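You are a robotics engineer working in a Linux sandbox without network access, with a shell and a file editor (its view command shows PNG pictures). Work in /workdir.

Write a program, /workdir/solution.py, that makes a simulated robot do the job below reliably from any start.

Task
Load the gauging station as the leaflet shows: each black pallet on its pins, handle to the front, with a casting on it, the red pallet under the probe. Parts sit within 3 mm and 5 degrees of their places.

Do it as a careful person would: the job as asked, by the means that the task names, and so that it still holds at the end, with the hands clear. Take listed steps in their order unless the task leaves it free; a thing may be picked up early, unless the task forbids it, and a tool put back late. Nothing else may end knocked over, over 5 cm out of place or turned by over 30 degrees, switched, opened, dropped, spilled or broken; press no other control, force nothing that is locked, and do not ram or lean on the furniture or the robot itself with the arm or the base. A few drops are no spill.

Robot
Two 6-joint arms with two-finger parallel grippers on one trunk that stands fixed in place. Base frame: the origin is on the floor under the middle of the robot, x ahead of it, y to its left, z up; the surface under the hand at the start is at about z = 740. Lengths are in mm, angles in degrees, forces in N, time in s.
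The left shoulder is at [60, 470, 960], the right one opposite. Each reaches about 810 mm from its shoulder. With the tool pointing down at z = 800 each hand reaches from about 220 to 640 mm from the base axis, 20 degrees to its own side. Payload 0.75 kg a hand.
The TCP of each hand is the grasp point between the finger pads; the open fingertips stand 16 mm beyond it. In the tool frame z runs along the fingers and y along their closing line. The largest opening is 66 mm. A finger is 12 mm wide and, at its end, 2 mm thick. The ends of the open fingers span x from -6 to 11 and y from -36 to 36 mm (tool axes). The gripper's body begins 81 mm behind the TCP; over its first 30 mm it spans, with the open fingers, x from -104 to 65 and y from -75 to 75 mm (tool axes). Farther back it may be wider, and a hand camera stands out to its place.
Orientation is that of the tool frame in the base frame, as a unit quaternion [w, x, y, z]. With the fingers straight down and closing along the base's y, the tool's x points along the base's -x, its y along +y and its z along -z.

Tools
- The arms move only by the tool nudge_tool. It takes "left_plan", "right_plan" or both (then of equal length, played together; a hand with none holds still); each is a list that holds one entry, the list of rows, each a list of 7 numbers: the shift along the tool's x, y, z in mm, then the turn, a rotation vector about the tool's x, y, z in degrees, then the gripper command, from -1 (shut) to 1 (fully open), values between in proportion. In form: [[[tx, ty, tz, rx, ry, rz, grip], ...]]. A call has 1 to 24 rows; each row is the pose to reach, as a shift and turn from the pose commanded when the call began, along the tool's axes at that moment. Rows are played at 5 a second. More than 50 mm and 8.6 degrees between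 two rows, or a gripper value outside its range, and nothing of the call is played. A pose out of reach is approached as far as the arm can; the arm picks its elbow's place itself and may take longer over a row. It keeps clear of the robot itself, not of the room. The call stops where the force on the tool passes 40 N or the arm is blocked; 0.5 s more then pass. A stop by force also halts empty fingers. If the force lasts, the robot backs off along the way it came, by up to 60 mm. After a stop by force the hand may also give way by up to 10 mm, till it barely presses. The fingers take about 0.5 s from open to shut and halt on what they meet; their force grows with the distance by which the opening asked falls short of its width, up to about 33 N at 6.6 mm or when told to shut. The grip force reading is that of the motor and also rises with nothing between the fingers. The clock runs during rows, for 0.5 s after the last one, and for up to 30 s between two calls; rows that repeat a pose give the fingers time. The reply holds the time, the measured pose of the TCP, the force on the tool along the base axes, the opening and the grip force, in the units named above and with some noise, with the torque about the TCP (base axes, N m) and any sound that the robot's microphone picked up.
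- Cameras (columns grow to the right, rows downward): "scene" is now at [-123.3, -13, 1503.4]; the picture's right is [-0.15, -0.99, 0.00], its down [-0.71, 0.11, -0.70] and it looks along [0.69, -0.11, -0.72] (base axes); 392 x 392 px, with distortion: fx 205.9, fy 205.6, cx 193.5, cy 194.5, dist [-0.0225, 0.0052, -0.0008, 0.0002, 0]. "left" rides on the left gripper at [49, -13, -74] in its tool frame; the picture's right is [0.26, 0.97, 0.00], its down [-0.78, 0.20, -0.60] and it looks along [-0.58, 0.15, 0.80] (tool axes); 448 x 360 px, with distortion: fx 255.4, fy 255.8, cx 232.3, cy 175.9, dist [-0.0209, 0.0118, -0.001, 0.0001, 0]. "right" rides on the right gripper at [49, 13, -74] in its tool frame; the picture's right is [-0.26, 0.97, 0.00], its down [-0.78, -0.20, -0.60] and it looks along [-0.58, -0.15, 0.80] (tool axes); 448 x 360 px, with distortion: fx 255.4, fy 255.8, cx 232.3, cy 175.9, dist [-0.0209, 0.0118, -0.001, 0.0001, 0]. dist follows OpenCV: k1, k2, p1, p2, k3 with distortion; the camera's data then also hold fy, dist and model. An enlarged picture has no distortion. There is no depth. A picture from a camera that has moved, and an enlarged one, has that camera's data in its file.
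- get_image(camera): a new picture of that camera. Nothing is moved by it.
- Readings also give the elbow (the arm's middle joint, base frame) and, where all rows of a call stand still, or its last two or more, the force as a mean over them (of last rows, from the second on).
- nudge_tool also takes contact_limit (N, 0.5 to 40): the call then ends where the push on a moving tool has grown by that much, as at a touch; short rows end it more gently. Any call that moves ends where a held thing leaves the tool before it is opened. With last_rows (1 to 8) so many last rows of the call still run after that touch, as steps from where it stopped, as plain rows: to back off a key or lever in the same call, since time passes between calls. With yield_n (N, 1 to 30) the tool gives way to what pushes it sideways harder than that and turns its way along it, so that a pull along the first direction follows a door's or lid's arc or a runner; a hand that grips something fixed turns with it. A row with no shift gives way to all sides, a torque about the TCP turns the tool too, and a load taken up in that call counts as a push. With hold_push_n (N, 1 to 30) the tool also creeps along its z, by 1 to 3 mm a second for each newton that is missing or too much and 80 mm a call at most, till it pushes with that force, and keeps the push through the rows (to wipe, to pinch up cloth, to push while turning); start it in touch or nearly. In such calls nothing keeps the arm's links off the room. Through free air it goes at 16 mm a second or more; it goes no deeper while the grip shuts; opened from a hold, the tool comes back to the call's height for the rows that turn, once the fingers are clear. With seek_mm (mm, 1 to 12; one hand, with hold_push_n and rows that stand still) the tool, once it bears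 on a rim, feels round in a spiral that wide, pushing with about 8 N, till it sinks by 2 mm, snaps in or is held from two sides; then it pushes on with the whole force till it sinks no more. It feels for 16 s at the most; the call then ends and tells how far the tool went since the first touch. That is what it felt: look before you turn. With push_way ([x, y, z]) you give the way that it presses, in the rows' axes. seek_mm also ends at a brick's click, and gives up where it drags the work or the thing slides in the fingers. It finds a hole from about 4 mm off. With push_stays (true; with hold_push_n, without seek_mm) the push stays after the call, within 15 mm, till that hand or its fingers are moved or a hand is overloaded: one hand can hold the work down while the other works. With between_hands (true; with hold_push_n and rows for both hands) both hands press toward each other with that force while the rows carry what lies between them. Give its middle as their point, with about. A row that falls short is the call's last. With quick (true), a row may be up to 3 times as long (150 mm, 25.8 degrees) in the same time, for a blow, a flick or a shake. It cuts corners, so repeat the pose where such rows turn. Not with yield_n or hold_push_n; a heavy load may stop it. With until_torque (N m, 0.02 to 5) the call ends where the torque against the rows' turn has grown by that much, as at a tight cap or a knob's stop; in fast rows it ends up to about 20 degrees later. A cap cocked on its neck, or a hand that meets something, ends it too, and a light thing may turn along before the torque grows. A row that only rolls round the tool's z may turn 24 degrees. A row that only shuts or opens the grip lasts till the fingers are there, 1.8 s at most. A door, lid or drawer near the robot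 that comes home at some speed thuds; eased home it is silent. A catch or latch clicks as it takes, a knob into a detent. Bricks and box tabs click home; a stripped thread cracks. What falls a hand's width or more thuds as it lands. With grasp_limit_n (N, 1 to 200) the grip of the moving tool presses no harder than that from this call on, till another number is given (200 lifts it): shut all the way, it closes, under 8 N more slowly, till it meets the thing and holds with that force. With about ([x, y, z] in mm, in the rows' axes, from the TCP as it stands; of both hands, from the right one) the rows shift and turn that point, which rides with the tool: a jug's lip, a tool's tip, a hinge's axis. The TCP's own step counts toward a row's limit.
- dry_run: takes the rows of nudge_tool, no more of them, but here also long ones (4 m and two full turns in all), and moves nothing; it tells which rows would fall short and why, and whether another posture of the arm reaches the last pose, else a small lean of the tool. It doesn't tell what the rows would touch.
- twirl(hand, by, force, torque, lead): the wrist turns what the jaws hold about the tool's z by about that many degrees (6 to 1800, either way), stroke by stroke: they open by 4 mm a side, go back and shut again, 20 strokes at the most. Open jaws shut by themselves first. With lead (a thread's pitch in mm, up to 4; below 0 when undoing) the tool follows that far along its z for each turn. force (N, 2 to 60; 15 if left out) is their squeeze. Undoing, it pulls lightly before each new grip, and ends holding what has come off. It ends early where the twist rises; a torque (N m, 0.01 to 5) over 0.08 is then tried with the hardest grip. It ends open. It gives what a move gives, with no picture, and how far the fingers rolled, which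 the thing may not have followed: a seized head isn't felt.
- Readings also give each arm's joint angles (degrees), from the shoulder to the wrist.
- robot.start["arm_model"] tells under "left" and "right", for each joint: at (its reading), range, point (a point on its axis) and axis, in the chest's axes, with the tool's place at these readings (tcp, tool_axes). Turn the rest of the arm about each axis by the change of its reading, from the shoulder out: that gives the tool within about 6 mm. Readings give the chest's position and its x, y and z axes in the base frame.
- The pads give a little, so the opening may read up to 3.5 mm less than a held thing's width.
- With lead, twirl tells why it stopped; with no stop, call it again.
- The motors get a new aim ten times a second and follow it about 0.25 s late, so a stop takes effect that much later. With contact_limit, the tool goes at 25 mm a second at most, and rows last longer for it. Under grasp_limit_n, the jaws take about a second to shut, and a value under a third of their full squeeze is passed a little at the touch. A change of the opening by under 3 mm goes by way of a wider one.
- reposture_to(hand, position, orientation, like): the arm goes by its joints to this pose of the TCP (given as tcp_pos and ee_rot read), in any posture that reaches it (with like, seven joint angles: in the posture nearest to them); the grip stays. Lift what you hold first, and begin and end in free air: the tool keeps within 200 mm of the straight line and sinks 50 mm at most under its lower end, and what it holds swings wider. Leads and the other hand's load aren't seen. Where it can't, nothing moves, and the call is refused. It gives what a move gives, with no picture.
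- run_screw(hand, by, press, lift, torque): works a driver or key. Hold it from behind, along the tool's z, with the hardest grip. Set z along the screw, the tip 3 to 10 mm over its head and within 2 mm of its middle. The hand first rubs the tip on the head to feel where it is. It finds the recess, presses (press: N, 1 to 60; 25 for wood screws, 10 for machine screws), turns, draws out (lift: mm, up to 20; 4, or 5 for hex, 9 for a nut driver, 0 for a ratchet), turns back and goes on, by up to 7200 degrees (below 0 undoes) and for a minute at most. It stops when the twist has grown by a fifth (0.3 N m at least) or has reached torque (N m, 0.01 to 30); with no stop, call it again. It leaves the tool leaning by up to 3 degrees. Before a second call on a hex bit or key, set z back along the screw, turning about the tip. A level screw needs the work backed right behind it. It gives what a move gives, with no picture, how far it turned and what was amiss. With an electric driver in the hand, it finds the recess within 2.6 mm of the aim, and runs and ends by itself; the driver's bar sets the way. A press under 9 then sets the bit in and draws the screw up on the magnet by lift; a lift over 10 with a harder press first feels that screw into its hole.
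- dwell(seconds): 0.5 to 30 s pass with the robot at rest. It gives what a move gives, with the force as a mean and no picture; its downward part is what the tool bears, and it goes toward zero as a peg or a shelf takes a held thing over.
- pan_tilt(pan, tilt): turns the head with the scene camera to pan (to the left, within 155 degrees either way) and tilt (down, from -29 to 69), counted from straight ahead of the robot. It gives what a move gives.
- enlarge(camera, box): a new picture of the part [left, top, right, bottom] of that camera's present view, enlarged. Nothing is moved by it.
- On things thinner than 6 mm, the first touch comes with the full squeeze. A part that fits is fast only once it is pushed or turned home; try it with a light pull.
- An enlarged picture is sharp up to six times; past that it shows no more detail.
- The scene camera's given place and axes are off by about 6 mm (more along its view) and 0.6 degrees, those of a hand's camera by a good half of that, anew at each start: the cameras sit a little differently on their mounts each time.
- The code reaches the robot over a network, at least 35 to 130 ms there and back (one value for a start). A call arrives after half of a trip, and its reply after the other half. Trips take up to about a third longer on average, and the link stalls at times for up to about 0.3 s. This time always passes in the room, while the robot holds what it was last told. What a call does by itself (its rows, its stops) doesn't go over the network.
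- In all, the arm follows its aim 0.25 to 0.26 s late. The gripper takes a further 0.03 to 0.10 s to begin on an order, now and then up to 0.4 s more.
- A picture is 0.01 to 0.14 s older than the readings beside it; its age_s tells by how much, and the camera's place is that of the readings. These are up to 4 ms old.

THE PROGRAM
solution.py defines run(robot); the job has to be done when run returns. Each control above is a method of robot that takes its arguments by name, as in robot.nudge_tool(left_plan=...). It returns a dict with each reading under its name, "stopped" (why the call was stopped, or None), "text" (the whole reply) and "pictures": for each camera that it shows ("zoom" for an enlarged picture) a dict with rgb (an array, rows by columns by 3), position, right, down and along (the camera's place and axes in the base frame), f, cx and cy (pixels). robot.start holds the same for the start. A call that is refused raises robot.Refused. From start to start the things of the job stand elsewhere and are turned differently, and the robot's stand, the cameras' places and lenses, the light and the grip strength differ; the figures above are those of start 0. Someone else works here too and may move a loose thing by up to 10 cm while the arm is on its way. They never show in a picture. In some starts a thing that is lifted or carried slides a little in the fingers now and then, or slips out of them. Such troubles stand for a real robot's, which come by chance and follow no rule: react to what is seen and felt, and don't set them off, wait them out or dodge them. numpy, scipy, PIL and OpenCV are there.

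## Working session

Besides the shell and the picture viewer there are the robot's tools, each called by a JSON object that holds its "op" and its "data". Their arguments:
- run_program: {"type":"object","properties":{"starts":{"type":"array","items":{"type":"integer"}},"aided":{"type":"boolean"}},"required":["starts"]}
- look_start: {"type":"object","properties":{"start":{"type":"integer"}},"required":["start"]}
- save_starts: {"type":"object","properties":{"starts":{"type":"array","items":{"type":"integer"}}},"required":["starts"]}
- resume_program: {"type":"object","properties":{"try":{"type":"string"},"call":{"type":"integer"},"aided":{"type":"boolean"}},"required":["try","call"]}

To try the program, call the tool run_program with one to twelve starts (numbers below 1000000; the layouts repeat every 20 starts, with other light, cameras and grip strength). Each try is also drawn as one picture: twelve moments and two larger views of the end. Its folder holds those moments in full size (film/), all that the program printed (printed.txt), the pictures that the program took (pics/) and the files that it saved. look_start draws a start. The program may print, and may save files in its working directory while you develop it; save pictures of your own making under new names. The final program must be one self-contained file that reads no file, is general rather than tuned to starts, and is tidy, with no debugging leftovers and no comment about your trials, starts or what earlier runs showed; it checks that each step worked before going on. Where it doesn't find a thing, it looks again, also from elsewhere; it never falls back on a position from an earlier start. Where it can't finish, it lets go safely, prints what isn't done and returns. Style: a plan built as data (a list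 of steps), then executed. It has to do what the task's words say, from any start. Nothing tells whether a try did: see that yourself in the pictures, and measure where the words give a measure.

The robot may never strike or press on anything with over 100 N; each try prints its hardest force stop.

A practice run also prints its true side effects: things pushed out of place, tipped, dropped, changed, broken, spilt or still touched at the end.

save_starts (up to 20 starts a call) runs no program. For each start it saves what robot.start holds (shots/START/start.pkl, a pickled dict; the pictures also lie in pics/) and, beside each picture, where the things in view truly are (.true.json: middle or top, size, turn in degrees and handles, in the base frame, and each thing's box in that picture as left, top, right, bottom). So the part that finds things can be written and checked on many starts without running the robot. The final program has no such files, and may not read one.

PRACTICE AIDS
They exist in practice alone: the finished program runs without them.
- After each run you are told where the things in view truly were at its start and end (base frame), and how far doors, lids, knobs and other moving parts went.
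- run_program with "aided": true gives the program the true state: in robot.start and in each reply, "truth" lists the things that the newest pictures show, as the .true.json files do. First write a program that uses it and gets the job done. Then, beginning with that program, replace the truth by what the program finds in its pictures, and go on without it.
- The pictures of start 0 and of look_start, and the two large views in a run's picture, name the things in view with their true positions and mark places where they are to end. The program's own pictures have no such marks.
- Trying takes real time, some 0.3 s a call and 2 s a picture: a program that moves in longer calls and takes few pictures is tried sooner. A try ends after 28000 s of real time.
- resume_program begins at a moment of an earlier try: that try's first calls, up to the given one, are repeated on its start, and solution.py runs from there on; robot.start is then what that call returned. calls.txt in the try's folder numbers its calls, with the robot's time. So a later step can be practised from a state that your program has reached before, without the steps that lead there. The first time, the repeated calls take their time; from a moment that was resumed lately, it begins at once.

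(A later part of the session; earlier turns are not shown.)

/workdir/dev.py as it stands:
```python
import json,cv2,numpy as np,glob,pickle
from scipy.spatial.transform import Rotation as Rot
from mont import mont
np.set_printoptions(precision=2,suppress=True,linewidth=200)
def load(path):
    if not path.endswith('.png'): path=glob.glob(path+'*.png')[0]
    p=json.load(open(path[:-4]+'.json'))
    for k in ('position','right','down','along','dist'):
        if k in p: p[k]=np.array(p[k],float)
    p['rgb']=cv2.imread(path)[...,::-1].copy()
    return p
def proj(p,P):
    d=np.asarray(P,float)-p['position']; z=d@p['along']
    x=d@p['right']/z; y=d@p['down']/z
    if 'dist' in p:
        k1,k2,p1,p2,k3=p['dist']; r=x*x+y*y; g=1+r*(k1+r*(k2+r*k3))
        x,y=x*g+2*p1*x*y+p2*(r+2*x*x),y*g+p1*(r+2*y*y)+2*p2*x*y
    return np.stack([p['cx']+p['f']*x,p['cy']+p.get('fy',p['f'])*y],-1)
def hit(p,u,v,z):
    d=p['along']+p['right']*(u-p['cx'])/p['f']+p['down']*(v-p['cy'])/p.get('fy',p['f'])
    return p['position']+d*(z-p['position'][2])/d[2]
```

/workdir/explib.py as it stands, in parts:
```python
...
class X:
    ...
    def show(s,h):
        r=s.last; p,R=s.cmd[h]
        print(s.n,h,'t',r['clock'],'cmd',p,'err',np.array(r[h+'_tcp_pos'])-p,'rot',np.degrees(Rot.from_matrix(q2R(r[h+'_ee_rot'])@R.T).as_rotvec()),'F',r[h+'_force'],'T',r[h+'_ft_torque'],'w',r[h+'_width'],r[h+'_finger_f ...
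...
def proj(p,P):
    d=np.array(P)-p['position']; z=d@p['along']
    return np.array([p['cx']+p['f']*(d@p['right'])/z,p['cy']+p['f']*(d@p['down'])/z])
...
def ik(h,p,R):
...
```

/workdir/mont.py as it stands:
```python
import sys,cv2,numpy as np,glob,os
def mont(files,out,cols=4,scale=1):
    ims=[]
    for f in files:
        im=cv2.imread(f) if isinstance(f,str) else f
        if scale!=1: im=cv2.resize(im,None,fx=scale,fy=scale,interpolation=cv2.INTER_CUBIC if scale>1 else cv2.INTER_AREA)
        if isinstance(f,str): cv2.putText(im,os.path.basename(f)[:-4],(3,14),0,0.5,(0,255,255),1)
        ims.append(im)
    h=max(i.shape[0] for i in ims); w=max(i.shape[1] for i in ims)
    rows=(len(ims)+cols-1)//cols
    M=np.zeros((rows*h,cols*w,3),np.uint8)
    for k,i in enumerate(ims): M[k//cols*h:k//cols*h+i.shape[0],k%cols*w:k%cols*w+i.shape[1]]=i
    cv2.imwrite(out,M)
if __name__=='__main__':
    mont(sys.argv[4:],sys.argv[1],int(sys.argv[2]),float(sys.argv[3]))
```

View /workdir/view/m.png

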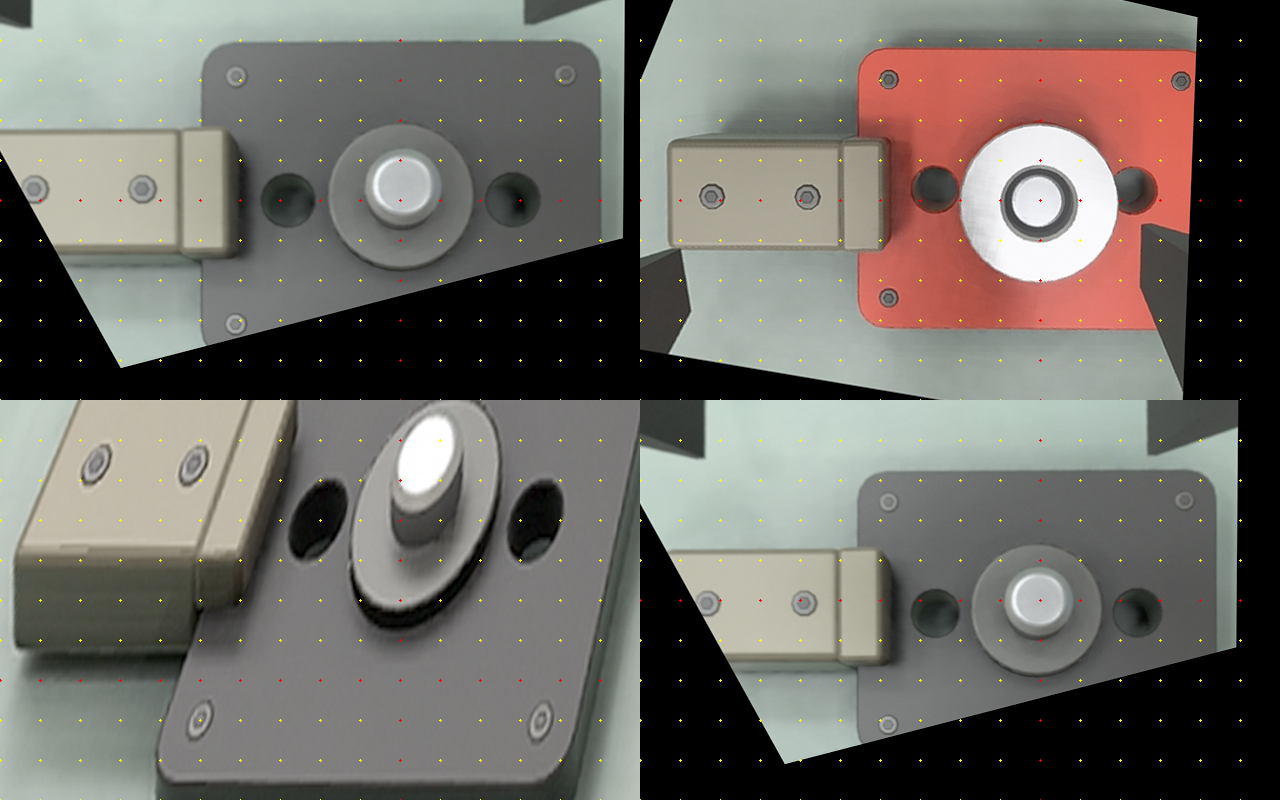

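```bash
cd /workdir; mkdir -p src; cat > src/a_base.py <<'EOF'
import itertools
from dataclasses import dataclass

import cv2
import numpy as np
from scipy.spatial.transform import Rotation

# ---------------------------------------------------------------- poses (4 x 4, mm and degrees)

inv = np.linalg.inv
norm = np.linalg.norm


def turn(vector):
    """The rotation matrix of a rotation vector."""
    return cv2.Rodrigues(np.radians(np.asarray(vector, float)))[0]


def rotvec(matrix):
    return np.degrees(Rotation.from_matrix(matrix[:3, :3]).as_rotvec())


def frame(position=(0, 0, 0), axes=None):
    pose = np.eye(4)
    pose[:3, 3] = position
    if axes is not None:
        pose[:3, :3] = axes
    return pose


def level(x, y, z, yaw=0.0):
    return frame((x, y, z), turn((0, 0, yaw)))


def shifted(pose, x=0.0, y=0.0, z=0.0):
    return frame((x, y, z)) @ pose


def apply(pose, points):
    return np.asarray(points, float) @ pose[:3, :3].T + pose[:3, 3]


def yaw_of(pose):
    return np.degrees(np.arctan2(pose[1, 0] - pose[0, 1], pose[0, 0] + pose[1, 1]))


def tilt_of(pose):
    return np.degrees(np.arccos(np.clip(pose[2, 2], -1, 1)))


def wrap(angle, period=360.0):
    return (angle + period / 2) % period - period / 2


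def blend(first, second, share):
    axes = turn(share * rotvec(second[:3, :3] @ first[:3, :3].T)) @ first[:3, :3]
    return frame(first[:3, 3] + share * (second[:3, 3] - first[:3, 3]), axes)


def gap(first, second):
    """The distance and the angle between two poses."""
    return norm(first[:3, 3] - second[:3, 3]), norm(rotvec(first[:3, :3].T @ second[:3, :3]))

EOF
cat > src/b_shapes.py <<'EOF'

# ---------------------------------------------------------------- shapes of the things

# How the colour changes from the inside of an outline to its outside.
DARK = np.array([0.25, 0.5, 0.25])
BRIGHT = -DARK
RED = np.array([-0.6, 0.5, 0.1])
BLUE = np.array([0.5, 0.2, -0.7])
# From where an outline is one: only where its side wall faces the camera, or only where not.
NEAR, ALWAYS, FAR = 1, 0, -1


def edge_rows(points, outward, colour, seen, along=None):
    """Edge samples, a row each: place, tangent, outward normal, colour step, NEAR/ALWAYS/FAR."""
    count = len(points)
    along = np.cross([0, 0, 1.0], outward) if along is None else along
    columns = [np.broadcast_to(c, (count, 3)) for c in (points, along, outward, colour)]
    return np.column_stack(columns + [np.full(count, seen)])


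def arc(x, y, z, radius, colour, seen=ALWAYS, count=10, start=0.0, span=360.0):
    angles = np.radians(start + span * (np.arange(count) + 0.5) / count)
    outward = np.column_stack([np.cos(angles), np.sin(angles), np.zeros(count)])
    return edge_rows([x, y, z] + radius * outward, outward, colour, seen)


def line(first, second, outward, colour, seen=ALWAYS, spacing=6.0):
    first, way = np.array(first, float), np.subtract(second, first)
    count = max(1, round(norm(way) / spacing))
    points = first + np.outer((np.arange(count) + 0.5) / count, way)
    return edge_rows(points, np.array(outward, float), colour, seen, way / norm(way))


def outline(x0, x1, y0, y1, z, radius, colour, seen=ALWAYS, spacing=6.0):
    """A level rectangle with rounded corners."""
    a, b, c, d = x0 + radius, x1 - radius, y0 + radius, y1 - radius
    rows = [line((a, y0, z), (b, y0, z), (0, -1, 0), colour, seen, spacing),
            line((a, y1, z), (b, y1, z), (0, 1, 0), colour, seen, spacing),
            line((x0, c, z), (x0, d, z), (-1, 0, 0), colour, seen, spacing),
            line((x1, c, z), (x1, d, z), (1, 0, 0), colour, seen, spacing)]
    if radius > 4:
        for quarter, (x, y) in enumerate([(b, d), (a, d), (a, c), (b, c)]):
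            rows.append(arc(x, y, z, radius, colour, seen, 2, 90 * quarter, 90))
    return np.vstack(rows)


def moved_edges(rows, pose):
    axes = pose[:3, :3].T
    return np.column_stack([apply(pose, rows[:, :3]), rows[:, 3:6] @ axes, rows[:, 6:9] @ axes, rows[:, 9:]])


def corners(x, y):
    return itertools.product((-x, x), (-y, y))


class Shape:
    """A rigid thing: the edges that show in a picture, and the boxes and upright drums that it fills."""

    def __init__(self, edges=(), boxes=(), drums=()):
        self.edges = np.vstack(edges) if len(edges) else np.zeros((0, 13))
        self.boxes = np.array(boxes, float).reshape(-1, 3, 2)  # x0, x1, y0, y1, z0, z1
        self.drums = np.array(drums, float).reshape(-1, 5)  # x, y, radius, z0, z1

    def hides(self, eye, points, margin):
        """Which points it hides from the eye when grown by margin; all in its own frame."""
        ways = eye - points
        ways = np.where(np.abs(ways) < 1e-6, 1e-6, ways)[:, None]
        bounds = (self.boxes + [-margin, margin] - points[:, None, :, None]) / ways[..., None]
        enter, leave = bounds.min(axis=3).max(axis=2), bounds.max(axis=3).min(axis=2)
        hidden = (np.maximum(enter, 0) < np.minimum(leave, 1)).any(axis=1)
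        offset = points[:, None, :2] - self.drums[:, :2]
        flat = (ways[..., :2] ** 2).sum(axis=2)
        nearest = -(offset * ways[..., :2]).sum(axis=2) / flat
        half = nearest ** 2 - ((offset ** 2).sum(axis=2) - (self.drums[:, 2] + margin) ** 2) / flat
        root = np.sqrt(np.maximum(half, 0))
        ends = (self.drums[:, 3:] + [-margin, margin] - points[:, None, 2:]) / ways[..., 2:]
        enter = np.maximum(np.maximum(nearest - root, ends.min(axis=2)), 0)
        leave = np.minimum(np.minimum(nearest + root, ends.max(axis=2)), 1)
        return hidden | ((half > 0) & (enter < leave)).any(axis=1)

    def distance(self, points):
        """From each point, given in its own frame, to its nearest solid."""
        points = points[:, None]
        beyond = np.maximum(self.boxes[..., 0] - points, points - self.boxes[..., 1])
        radial = norm(points[..., :2] - self.drums[:, :2], axis=2) - self.drums[:, 2]
        axial = np.maximum(self.drums[:, 3] - points[..., 2], points[..., 2] - self.drums[:, 4])
        parts = [norm(np.maximum(d, 0), axis=2) + np.minimum(d.max(axis=2), 0)
                 for d in (beyond, np.stack([radial, axial], axis=2))]
        return np.hstack(parts).min(axis=1)


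PIN_SPACING, PIN_HEIGHT = 28.0, 7.0  # a pin from the middle of its nest, and over its plate
STORE_TOP, GAUGE_TOP, GAUGE_Y = 62.0, 20.0, -245.0
BOSS_TOP, SPIGOT_TOP = 20.0, 34.0


def pallet_shape(red):
    """Origin under the middle of the body; the handle points along -x."""
    body = RED if red else DARK
    edges = [outline(-50, 50, -40, 40, 15.8, 8, body, FAR), outline(-50, 50, -40, 40, 0.2, 8, DARK, NEAR),
             outline(-50, 50, -40, 40, 15.6, 8, BRIGHT, NEAR, spacing=12)]
    edges += [arc(x, 0, 16, 6.8, -RED if red else DARK, count=14) for x in (-PIN_SPACING, PIN_SPACING)]
    edges += [arc(x, y, 16.3, 2.6, -RED if red else BRIGHT, count=6) for x, y in corners(41, 31)]
    edges += [arc(x, 0, 30.3, 2.8, DARK, count=6) for x in (-60, -85)]
    handle = outline(-97.5, -40.5, -14.5, 14.5, 29.5, 2, BRIGHT, NEAR)
    foot = outline(-98, -40, -15, 15, 6.3, 2, DARK, NEAR)
    back = outline(-97.7, -40.3, -14.7, 14.7, 29.7, 2, DARK, FAR)
    edges += [handle, foot[foot[:, 0] < -55], back[back[:, 0] < -72]]
    if red:
        edges += [arc(0, 0, 37.8, 19.8, -RED, FAR, count=24), arc(0, 0, 38, 19.6, BRIGHT, NEAR, count=24),
                  arc(0, 0, 38, 9.0, DARK, count=12)]
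        top = (0, 0, 20, 20, 38)
    else:
        edges += [arc(0, 0, SPIGOT_TOP - 0.5, 7.2, BRIGHT, count=14),
                  arc(0, 0, BOSS_TOP - 0.2, 17.3, BRIGHT, NEAR, count=20)]
        top = (0, 0, 8, BOSS_TOP, SPIGOT_TOP)
    boxes = [(-50, 50, -32, 32, 0, 16), (-42, 42, -40, 40, 0, 16), (-98, -50, -15, 15, 6, 30), (-50, -40, -15, 15, 16, 30)]
    drums = [(0, 0, 17.5, 16, BOSS_TOP), top] + [(x, y, 8, 0, 16) for x, y in corners(42, 32)]
    return Shape(edges, boxes, drums)


def station_shape():
    """Origin on the table under the middle nest of the store; the nests lie along y."""
    nest = [arc(x, y, 0.2, 2.7, DARK, count=8) for x, y in corners(45, 27)]
    nest += [arc(x, 0, 4.5, 6, BRIGHT, NEAR, count=12) for x in (-PIN_SPACING, PIN_SPACING)]
    nest += [outline(-53.7, 53.7, -35.7, 35.7, -0.3, 2, BRIGHT, spacing=12)]
    places = [level(0, y, STORE_TOP) for y in (-100, 0, 100)] + [level(0, GAUGE_Y, GAUGE_TOP, 90)]
    edges = [moved_edges(np.vstack(nest), place) for place in places]
    edges += [arc(x, y, 13.5, 4.2, DARK, count=8) for x in (-70, 70) for y in (-300, 140)]
    edges += [outline(-80, 80, -320, 164, 11.6, 2, RED * [1, 1, -1], FAR, spacing=25)]
    boxes = [(-80, 80, -320, 164, 0, 12), (-36, 36, GAUGE_Y - 54, GAUGE_Y + 54, 12, GAUGE_TOP),
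             (-78, 78, GAUGE_Y - 13, GAUGE_Y + 13, 138, 165)]
    boxes += [(-54, 54, y - 36, y + 36, 56, STORE_TOP) for y in (-100, 0, 100)]
    boxes += [(x - 10, x + 10, -155, 155, 12, 56) for x in (-44, 44)]
    drums = [(x, GAUGE_Y, radius, 12, top) for x in (-64, 64) for radius, top in ((11, 140), (15, 19))]
    drums += [(0, GAUGE_Y, 3, 90, 120), (0, GAUGE_Y, 9, 112, 140), (0, GAUGE_Y, 13, 165, 188)]
    return Shape(edges, boxes, drums)


def casting_shape():
    """Origin under the middle of the bore; a lug points along x."""
    edges = [arc(0, 0, 20, 25, BRIGHT, count=36), arc(0, 0, 20, 19.5, DARK, count=30),
             arc(0, 0, 12, 13.5, BRIGHT, count=20), arc(0, 0, 12, 8.8, DARK, count=16)]
    return Shape(edges, drums=[(0, 0, 25, 0, 3)] + [
        (22.3 * np.cos(a), 22.3 * np.sin(a), 2.8, 0, 20) for a in np.radians(np.arange(0, 360, 12))])


SHAPES = {"black": pallet_shape(False), "red": pallet_shape(True), "casting": casting_shape(),
          "station": station_shape(),
          "tray": Shape([outline(-50, 50, -150, 150, 13.5, 10, BLUE, FAR, 12), outline(-50, 50, -150, 150, 0.5, 10, BLUE, NEAR, 12)],
                        [(-50, 50, -150, 150, 0, 4), (-50, -47, -150, 150, 0, 14), (47, 50, -150, 150, 0, 14),
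                         (-50, 50, -150, -147, 0, 14), (-50, 50, 147, 150, 0, 14)])}

EOF
cat > src/c_vision.py <<'EOF'

# ---------------------------------------------------------------- fitting shapes to pictures

class View:
    """A picture with its camera."""

    def __init__(self, picture):
        self.rgb = np.ascontiguousarray(picture["rgb"], np.float32)
        self.size = np.array(self.rgb.shape[1::-1])
        self.f = np.array([picture["f"], picture.get("fy", picture["f"])], float)
        self.centre = np.array([picture["cx"], picture["cy"]], float)
        self.dist = np.array(picture.get("dist", np.zeros(5)), float)
        axes = np.column_stack([picture[key] for key in ("right", "down", "along")])
        self.pose = frame(picture["position"], Rotation.from_matrix(axes).as_matrix())
        self.blurs = {}

    def pixels(self, points):
        """Where points, given in the camera's frame, show."""
        xy = points[..., :2] / np.maximum(points[..., 2:], 1.0)
        if self.dist.any():
            k1, k2, p1, p2, k3 = self.dist
            x, y = xy[..., 0], xy[..., 1]
            r = np.minimum(x * x + y * y, 4.0)
            gain = 1 + r * (k1 + r * (k2 + r * k3))
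            xy = np.stack([x * gain + 2 * p1 * x * y + p2 * (r + 2 * x * x),
                           y * gain + p1 * (r + 2 * y * y) + 2 * p2 * x * y], axis=-1)
        return xy * self.f + self.centre

    def shows(self, pixels, border=3):
        return ((pixels > border) & (pixels < self.size - 1 - border)).all(axis=-1)

    def colours(self, pixels, blur):
        if blur not in self.blurs:
            self.blurs[blur] = cv2.GaussianBlur(self.rgb, (0, 0), blur)
        pixels = pixels.astype(np.float32)
        return cv2.remap(self.blurs[blur], pixels[..., 0], pixels[..., 1], cv2.INTER_LINEAR,
                         borderMode=cv2.BORDER_REPLICATE)


def visible_edges(shape, pose, screens):
    """The edges of a shape that the camera can see; screens are (shape, pose, margin), all in its frame."""
    edges = shape.edges
    eye = inv(pose)[:3, 3]
    sight = eye - edges[:, :3]
    sight /= norm(sight, axis=1, keepdims=True)
    facing = (sight * edges[:, 6:9]).sum(axis=1)
    keep = np.select([edges[:, 12] == NEAR, edges[:, 12] == FAR], [facing > 0.12, facing < 0.02], True)
    edges = edges[keep & (sight[:, 2] > 0.1)]
    edges = edges[~shape.hides(eye, edges[:, :3], -0.8)]
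    for other, other_pose, margin in screens:
        back = inv(other_pose)
        edges = edges[~other.hides(back[:3, 3], apply(back @ pose, edges[:, :3]), margin)]
    return edges


def edge_image(view, edges, pose):
    """The edges that fall in the picture, with their pixels and their outward normals there."""
    points = apply(pose, edges[:, :3])
    pixels = view.pixels(points)
    keep = view.shows(pixels) & (points[:, 2] > 20)
    edges, points, pixels = edges[keep], points[keep], pixels[keep]
    along, outward = (view.pixels(points + 0.2 * edges[:, k:k + 3] @ pose[:3, :3].T) - pixels for k in (3, 6))
    normals = along[:, ::-1] * [1, -1] / (norm(along, axis=1, keepdims=True) + 1e-9)
    return edges, pixels, normals * np.sign((normals * outward).sum(axis=1, keepdims=True))


def edge_strength(before, after, colour):
    """The colour step between two pixels, as far as it is the expected one, against their brightness."""
    return ((after - before) * colour).sum(axis=-1) / ((after + before).mean(axis=-1) / 2 + 40)


def search(view, shape, guesses, screens, reach, blur=2.0):
    """Slide each guess over the picture by up to reach pixels; the best (score, pose) first."""
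    steps = np.arange(-int(reach / blur), int(reach / blur) + 1) * blur
    shifts = np.stack(np.meshgrid(steps, steps), axis=-1).reshape(-1, 2)
    shifts = shifts[norm(shifts, axis=1) <= reach]
    results = []
    for guess in guesses:
        edges, pixels, normals = edge_image(view, visible_edges(shape, guess, screens), guess)
        if len(edges) < 12:
            continue
        every = slice(None, None, 1 + len(edges) // 200)
        edges, spots, half = edges[every], pixels[every] + shifts[:, None], normals[every] * blur
        strength = edge_strength(view.colours(spots - half, blur), view.colours(spots + half, blur), edges[:, 9:12])
        scores = np.tanh(strength / 0.12).mean(axis=1)
        middle = pixels.mean(axis=0) - view.centre
        old, new = (np.append(p / view.f, 1) for p in (middle, middle + shifts[scores.argmax()]))
        axis = np.cross(old, new) / (norm(old) * norm(new))
        results.append((scores.max(), frame(axes=turn(np.degrees(axis))) @ guess))
    return sorted(results, key=lambda result: -result[0])


def nearest_steps(view, edges, pixels, normals, reach):
    """How far along each normal the fitting colour step lies, and how strong it is."""
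    pitch = max(0.5, reach / 8)
    steps = pitch * np.arange(-int(reach / pitch) - 2, int(reach / pitch) + 3)
    spots = pixels[:, None] + steps[:, None] * normals[:, None]
    side = (normals[:, ::-1] * [1, -1])[:, None]
    profile = sum(view.colours(spots + k * side, 0.8 if reach < 6 else 1.4) for k in (-1, 0, 1)) / 3
    rise = ((profile[:, 2:] - profile[:, :-2]) * edges[:, None, 9:12]).sum(axis=2)
    rise /= 2 * pitch * (profile.mean(axis=(1, 2))[:, None] + 40)
    middle, steps = rise[:, 1:-1], steps[2:-2]
    peak = (middle >= rise[:, :-2]) & (middle > rise[:, 2:]) & (middle > 0)
    best = (np.sqrt(np.abs(middle)) * peak * np.exp(-0.7 * (steps / reach) ** 2)).argmax(axis=1)
    rows = np.arange(len(best))
    before, top, after = (rise[rows, best + k] for k in (0, 1, 2))
    fine = 0.5 * (before - after) / np.minimum(before - 2 * top + after, -1e-9)
    return steps[best] + pitch * np.clip(fine, -0.5, 0.5), top * peak[rows, best]


@dataclass
class Fit:
    pose: np.ndarray
    share: float = 0.0  # of the edges that should show, those that do
    count: int = 0
    spread: np.ndarray = None  # covariance of shift and turn, in the thing's own axes


def fit(views, shape, pose, screens=(), prior=None, slack=(30, 30, 30, 20, 20, 20), reaches=(8, 5, 3, 2, 2)):
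    """Fit a shape's pose in the camera's frame to pictures from one place.

    It is drawn toward prior, the less the greater the slack of each shift and turn in its own axes."""
    prior = pose if prior is None else prior
    pull = np.diag(1 / np.square(np.array(slack, float)))
    result = Fit(pose)
    for reach in reaches:
        visible = visible_edges(shape, pose, screens)
        rows, misses, weights = [], [], []
        for view in views:
            edges, pixels, normals = edge_image(view, visible, pose)
            if not len(edges):
                continue
            miss, strength = nearest_steps(view, edges, pixels, normals, reach)
            points = apply(pose, edges[:, :3])
            push = normals * view.f / points[:, 2:]
            push = np.column_stack([push, -(push * points[:, :2]).sum(axis=1) / points[:, 2]]) @ pose[:3, :3]
            rows.append(np.hstack([push, np.radians(np.cross(edges[:, :3], push))]))
            misses.append(miss)
            weights.append(np.clip((strength - 0.005) / 0.03, 0, 1))
        if sum(map(len, rows)) < 12:
            return Fit(pose)
        rows, misses, weights = np.vstack(rows), np.concatenate(misses), np.concatenate(weights)
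        to_prior = inv(pose) @ prior
        to_prior = np.concatenate([to_prior[:3, 3], rotvec(to_prior)])
        step = np.zeros(6)
        for width in reach * np.array([1.0, 0.6, 0.4, 0.35]):
            trust = weights / (1 + ((misses - rows @ step) / width) ** 2) ** 2 / max(0.7, reach / 4) ** 2
            normal = rows.T @ (rows * trust[:, None]) + pull
            step = np.linalg.solve(normal, rows.T @ (trust * misses) + pull @ to_prior)
        pose = pose @ frame(step[:3], turn(step[3:]))
        found = (weights > 0.1) & (np.abs(misses - rows @ step) < 1.3)
        result = Fit(pose, found.mean(), int(found.sum()), inv(normal))
    return result

EOF
cat > devv.py <<'EOF'
import json,glob,pickle,os,time
for f in sorted(glob.glob('/workdir/src/[a-y]_*.py')): exec(compile(open(f).read(),f,'exec'))
from dev import load,mont
from explib import q2R
np.set_printoptions(precision=2,suppress=True,linewidth=200)
def draw(view,items,k=2):
    im=cv2.resize(np.clip(view.rgb[...,::-1],0,255).astype(np.uint8),None,fx=k,fy=k,interpolation=cv2.INTER_CUBIC)
    for it in items:
        shape,pose=it[:2]; screens=it[2] if len(it)>2 else ()
        e,px,n=edge_image(view,visible_edges(shape,pose,screens),pose)
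        if not len(e): continue
        m,s=nearest_steps(view,e,px,n,2)
        for u,nn,mm,ss in zip(px,n,m,s):
            t=np.array([nn[1],-nn[0]])*1.2
            cv2.line(im,tuple((((u-t+.5)*k-.5)*16).round().astype(int)),tuple((((u+t+.5)*k-.5)*16).round().astype(int)),(0,255,0) if ss>0.008 and abs(mm)<1.3 else (255,0,255),1,cv2.LINE_AA,4)
    return im
EOF
python3 - <<'EOF'
from devv import *
D='runs/009_start0/pics/'; E='runs/004_start0/pics/'; S='runs/003_start0/pics/'
T=pickle.load(open('geo2.pkl','rb'))
ims=[]
for f,t,k in ((E+'011',T[0],'black'),(S+'013',T[3],'black')):
    v=View(load(f)); r=fit([v],SHAPES[k],t); print(r.share,r.count,np.sqrt(np.diag(r.spread))); ims.append(draw(v,[(SHAPES[k],r.pose)]))
for f,W,k in ((S+'012',level(536,-469,740,178),'red'),(E+'040',level(556,-65,740),'station'),(S+'009',level(556,-65,740),'station'),(E+'023',level(399,-23,744),'casting')):
    v=View(load(f)); t0=time.time(); s=search(v,SHAPES[k],[inv(v.pose)@W],(),60); r=fit([v],SHAPES[k],s[0][1]); print(s[0][0],r.share,r.count,np.sqrt(np.diag(r.spread)),(v.pose@r.pose)[:3,3],rotvec(v.pose@r.pose),time.time()-t0); ims.append(draw(v,[(SHAPES[k],r.pose)]))
mont(ims[1:3]+ims[3:4]+ims[5:],'view/m.png',2); mont([ims[0],ims[4]],'view/m2.png',2)
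EOF
```

```text
0.8169014084507042 116 [0.14 0.08 0.26 0.25 0.2  0.08]
0.8241758241758241 150 [0.31 0.65 0.98 0.21 0.28 0.18]
0.9411999231349095 0.9835164835164835 179 [1.06 0.7  1.16 0.17 0.15 0.11] [ 538.24 -469.29  736.34] [  0.45   0.4  178.32] 0.8308463096618652
0.32589479230915397 0.9014925373134328 302 [0.21 0.32 0.26 0.09 0.18 0.05] [546.58 -50.87 760.94] [3.25 1.63 0.57] 0.2037961483001709
0.6641328342957274 0.975609756097561 280 [0.67 0.16 0.64 0.12 0.17 0.12] [557.54 -63.33 740.55] [ 0.08 -0.21  0.23] 0.23506808280944824
0.9239486728227463 0.8627450980392157 88 [ 0.2   0.13  0.26  0.44  0.46 20.  ] [395.63 -15.75 750.76] [0.73 2.45 0.58] 0.09048795700073242
```

View /workdir/view/m.png

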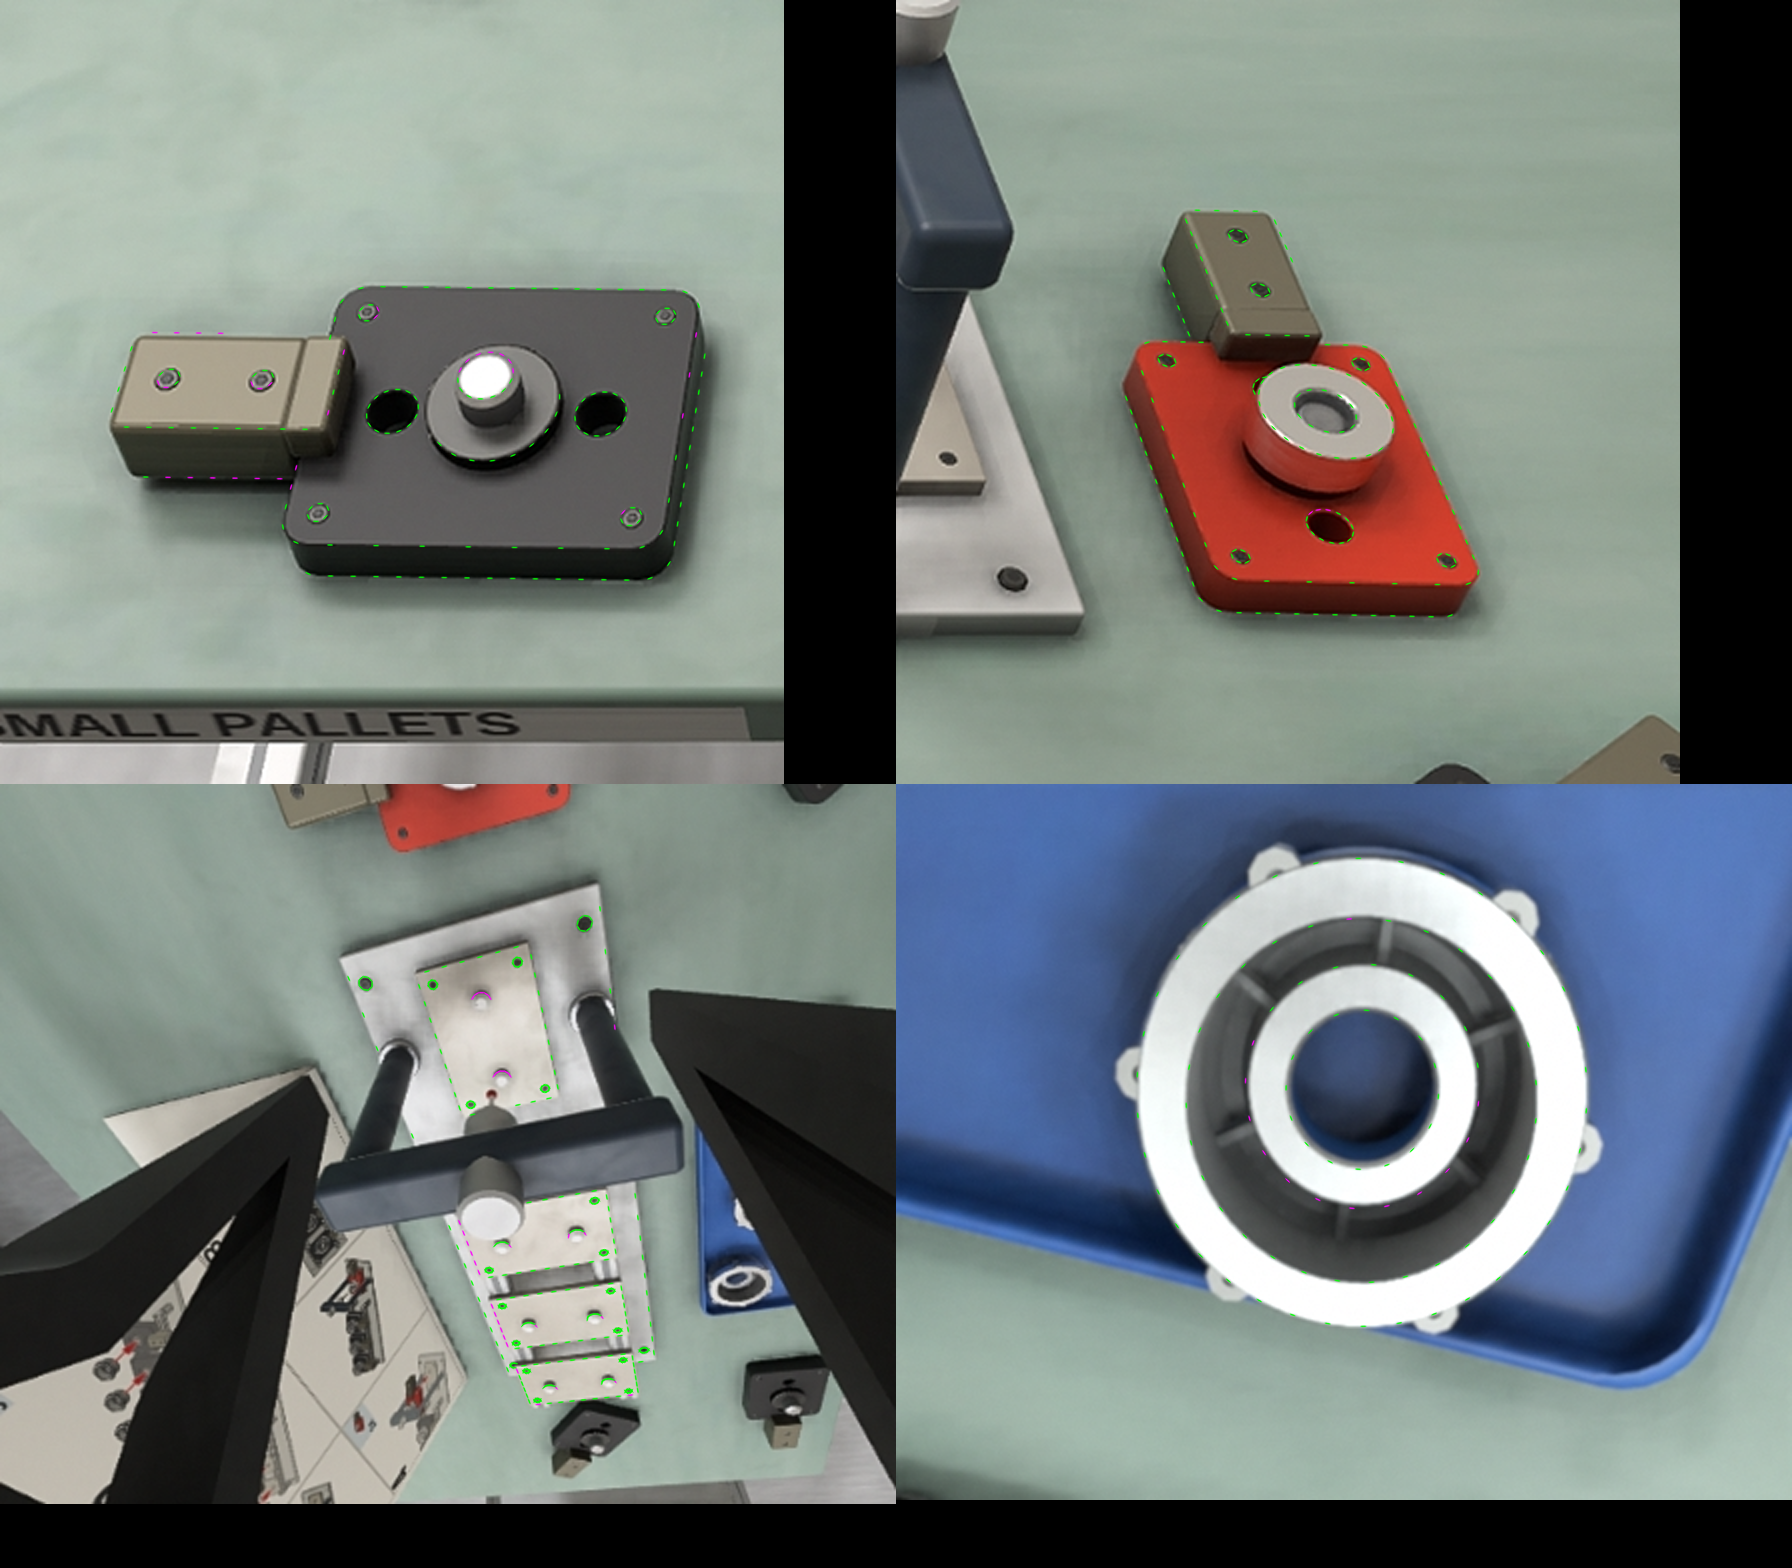

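```bash
cd /workdir
python3 - <<'EOF'
from devv import *
from explib import ik
fs=sorted(glob.glob('runs/011_start0/pics/0*_right.png'))[1:]
W=level(556,-65,740); M=frame((49,13,-74),Rotation.from_matrix(np.array([[-0.255, -0.774, -0.579], [0.967, -0.204, -0.153], [-0.0, -0.599, 0.801]])).as_matrix())
E=np.eye(4)
for i,f in enumerate(fs):
    v=View(load(f)); g=inv(v.pose@E)@W
    if i==0: g=search(v,SHAPES['station'],[g],(),40)[0][1]
    r=fit([v],SHAPES['station'],g)
    true=W@inv(r.pose); E=inv(v.pose)@true
    a=true@inv(M); b=v.pose@inv(M)
    print(i,round(r.share,2),'read',b[:3,3]-[450,-120,900],'true-read',a[:3,3]-b[:3,3],rotvec(a@inv(b)),'dq',np.delete(ik('right',a[:3,3],a[:3,:3])-ik('right',b[:3,3],b[:3,:3]),2))
EOF
```

```text
0 0.8 read [ 0.68 -0.19  1.79] true-read [-4.26  4.63  1.62] [-0.79 -2.13  0.6 ] dq [ 1.53 -0.41  0.92 -2.97 -0.73  2.38]
1 0.8 read [0.98 2.24 2.11] true-read [-4.44  4.66  1.64] [-0.79 -2.14  0.6 ] dq [ 1.54 -0.44  0.96 -2.97 -0.75  2.39]
2 0.81 read [0.47 4.09 2.28] true-read [-4.26  4.38  1.74] [-0.8  -2.12  0.58] dq [ 1.5  -0.44  0.94 -2.94 -0.7   2.33]
3 0.8 read [0.18 5.39 2.7 ] true-read [-4.27  4.64  1.53] [-0.79 -2.12  0.56] dq [ 1.52 -0.38  0.89 -2.93 -0.7   2.35]
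4 0.8 read [0.29 5.59 2.7 ] true-read [-4.31  4.55  1.57] [-0.79 -2.12  0.56] dq [ 1.51 -0.4   0.91 -2.93 -0.71  2.35]
5 0.8 read [0.14 5.22 2.25] true-read [-4.39  4.6   1.46] [-0.79 -2.16  0.56] dq [ 1.54 -0.41  0.97 -2.98 -0.76  2.42]
6 0.79 read [0.97 2.78 0.51] true-read [-4.53  4.57  1.68] [-0.8  -2.14  0.62] dq [ 1.54 -0.46  0.99 -2.96 -0.75  2.36]
7 0.79 read [-0.26  0.59 -2.45] true-read [-4.15  4.78  1.52] [-0.8  -2.12  0.62] dq [ 1.53 -0.36  0.85 -2.93 -0.7   2.34]
8 0.78 read [ 0.02 -1.26 -4.87] true-read [-4.44  4.49  1.62] [-0.82 -2.08  0.63] dq [ 1.52 -0.43  0.94 -2.91 -0.69  2.33]
9 0.78 read [-0.5  -4.06 -7.71] true-read [-4.21  4.65  1.9 ] [-0.82 -2.08  0.64] dq [ 1.52 -0.41  0.84 -2.9  -0.62  2.31]
10 0.74 read [-1.17 -5.76 -9.98] true-read [-4.33  4.33  1.77] [-0.8  -2.07  0.74] dq [ 1.49 -0.48  0.99 -2.87 -0.74  2.22]
11 0.73 read [ -0.64  -8.17 -11.14] true-read [-3.84  4.76  1.72] [-0.84 -1.99  0.71] dq [ 1.48 -0.32  0.7  -2.79 -0.54  2.15]
12 0.8 read [ 0.3  -1.67 -3.81] true-read [-4.17  4.48  1.81] [-0.83 -2.04  0.64] dq [ 1.49 -0.4   0.84 -2.85 -0.61  2.23]
13 0.81 read [ 0.56 -1.86 -2.31] true-read [-4.29  4.61  1.7 ] [-0.82 -2.06  0.63] dq [ 1.51 -0.41  0.87 -2.86 -0.65  2.27]
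14 0.81 read [ 0.2  -1.81 -1.76] true-read [-4.14  4.3   1.72] [-0.81 -2.1   0.6 ] dq [ 1.49 -0.44  0.94 -2.88 -0.71  2.28]
15 0.81 read [-0.07 -1.65 -1.02] true-read [-3.97  4.26  1.95] [-0.83 -2.07  0.61] dq [ 1.47 -0.43  0.86 -2.84 -0.63  2.21]
16 0.82 read [-0.14 -1.41 -0.69] true-read [-4.08  4.28  1.8 ] [-0.81 -2.16  0.61] dq [ 1.5  -0.47  0.97 -2.94 -0.75  2.31]
17 0.81 read [ 0.27 -0.8  -0.3 ] true-read [-4.22  4.34  1.64] [-0.8  -2.13  0.6 ] dq [ 1.5  -0.45  0.98 -2.92 -0.76  2.32]
18 0.81 read [0.62 0.17 0.04] true-read [-4.2   4.29  1.33] [-0.82 -2.14  0.58] dq [ 1.51 -0.43  1.01 -2.97 -0.79  2.38]
19 0.8 read [ 1.15  0.72 -0.06] true-read [-4.34  4.51  1.43] [-0.83 -2.16  0.6 ] dq [ 1.54 -0.42  0.98 -3.   -0.77  2.4 ]
20 0.8 read [ 1.27  1.17 -0.96] true-read [-4.4   4.53  1.49] [-0.83 -2.09  0.59] dq [ 1.52 -0.4   0.92 -2.94 -0.69  2.35]
21 0.81 read [ 1.21  1.02 -2.01] true-read [-4.31  4.67  1.52] [-0.81 -2.03  0.64] dq [ 1.5  -0.38  0.85 -2.86 -0.65  2.26]
22 0.8 read [ 1.19  0.99 -2.92] true-read [-4.41  4.68  1.64] [-0.81 -2.08  0.65] dq [ 1.53 -0.41  0.89 -2.93 -0.68  2.32]
23 0.79 read [ 1.25  1.03 -4.33] true-read [-4.57  4.51  1.63] [-0.77 -2.08  0.66] dq [ 1.52 -0.47  1.   -2.93 -0.75  2.34]
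24 0.76 read [ -0.6   -1.29 -11.25] true-read [-4.33  4.59  1.42] [-0.84 -2.13  0.65] dq [ 1.54 -0.4   0.94 -2.96 -0.72  2.38]
25 0.79 read [-0.35 -0.6  -5.96] true-read [-4.24  4.59  1.69] [-0.8  -2.05  0.66] dq [ 1.5  -0.4   0.87 -2.87 -0.66  2.26]
26 0.76 read [ -0.87  -0.78 -11.83] true-read [-4.39  4.62  1.68] [-0.81 -2.16  0.69] dq [ 1.54 -0.45  0.97 -2.97 -0.76  2.37]
27 0.79 read [-1.39 -0.99 -6.72] true-read [-4.08  4.62  1.69] [-0.82 -2.04  0.64] dq [ 1.49 -0.37  0.79 -2.84 -0.61  2.24]
```

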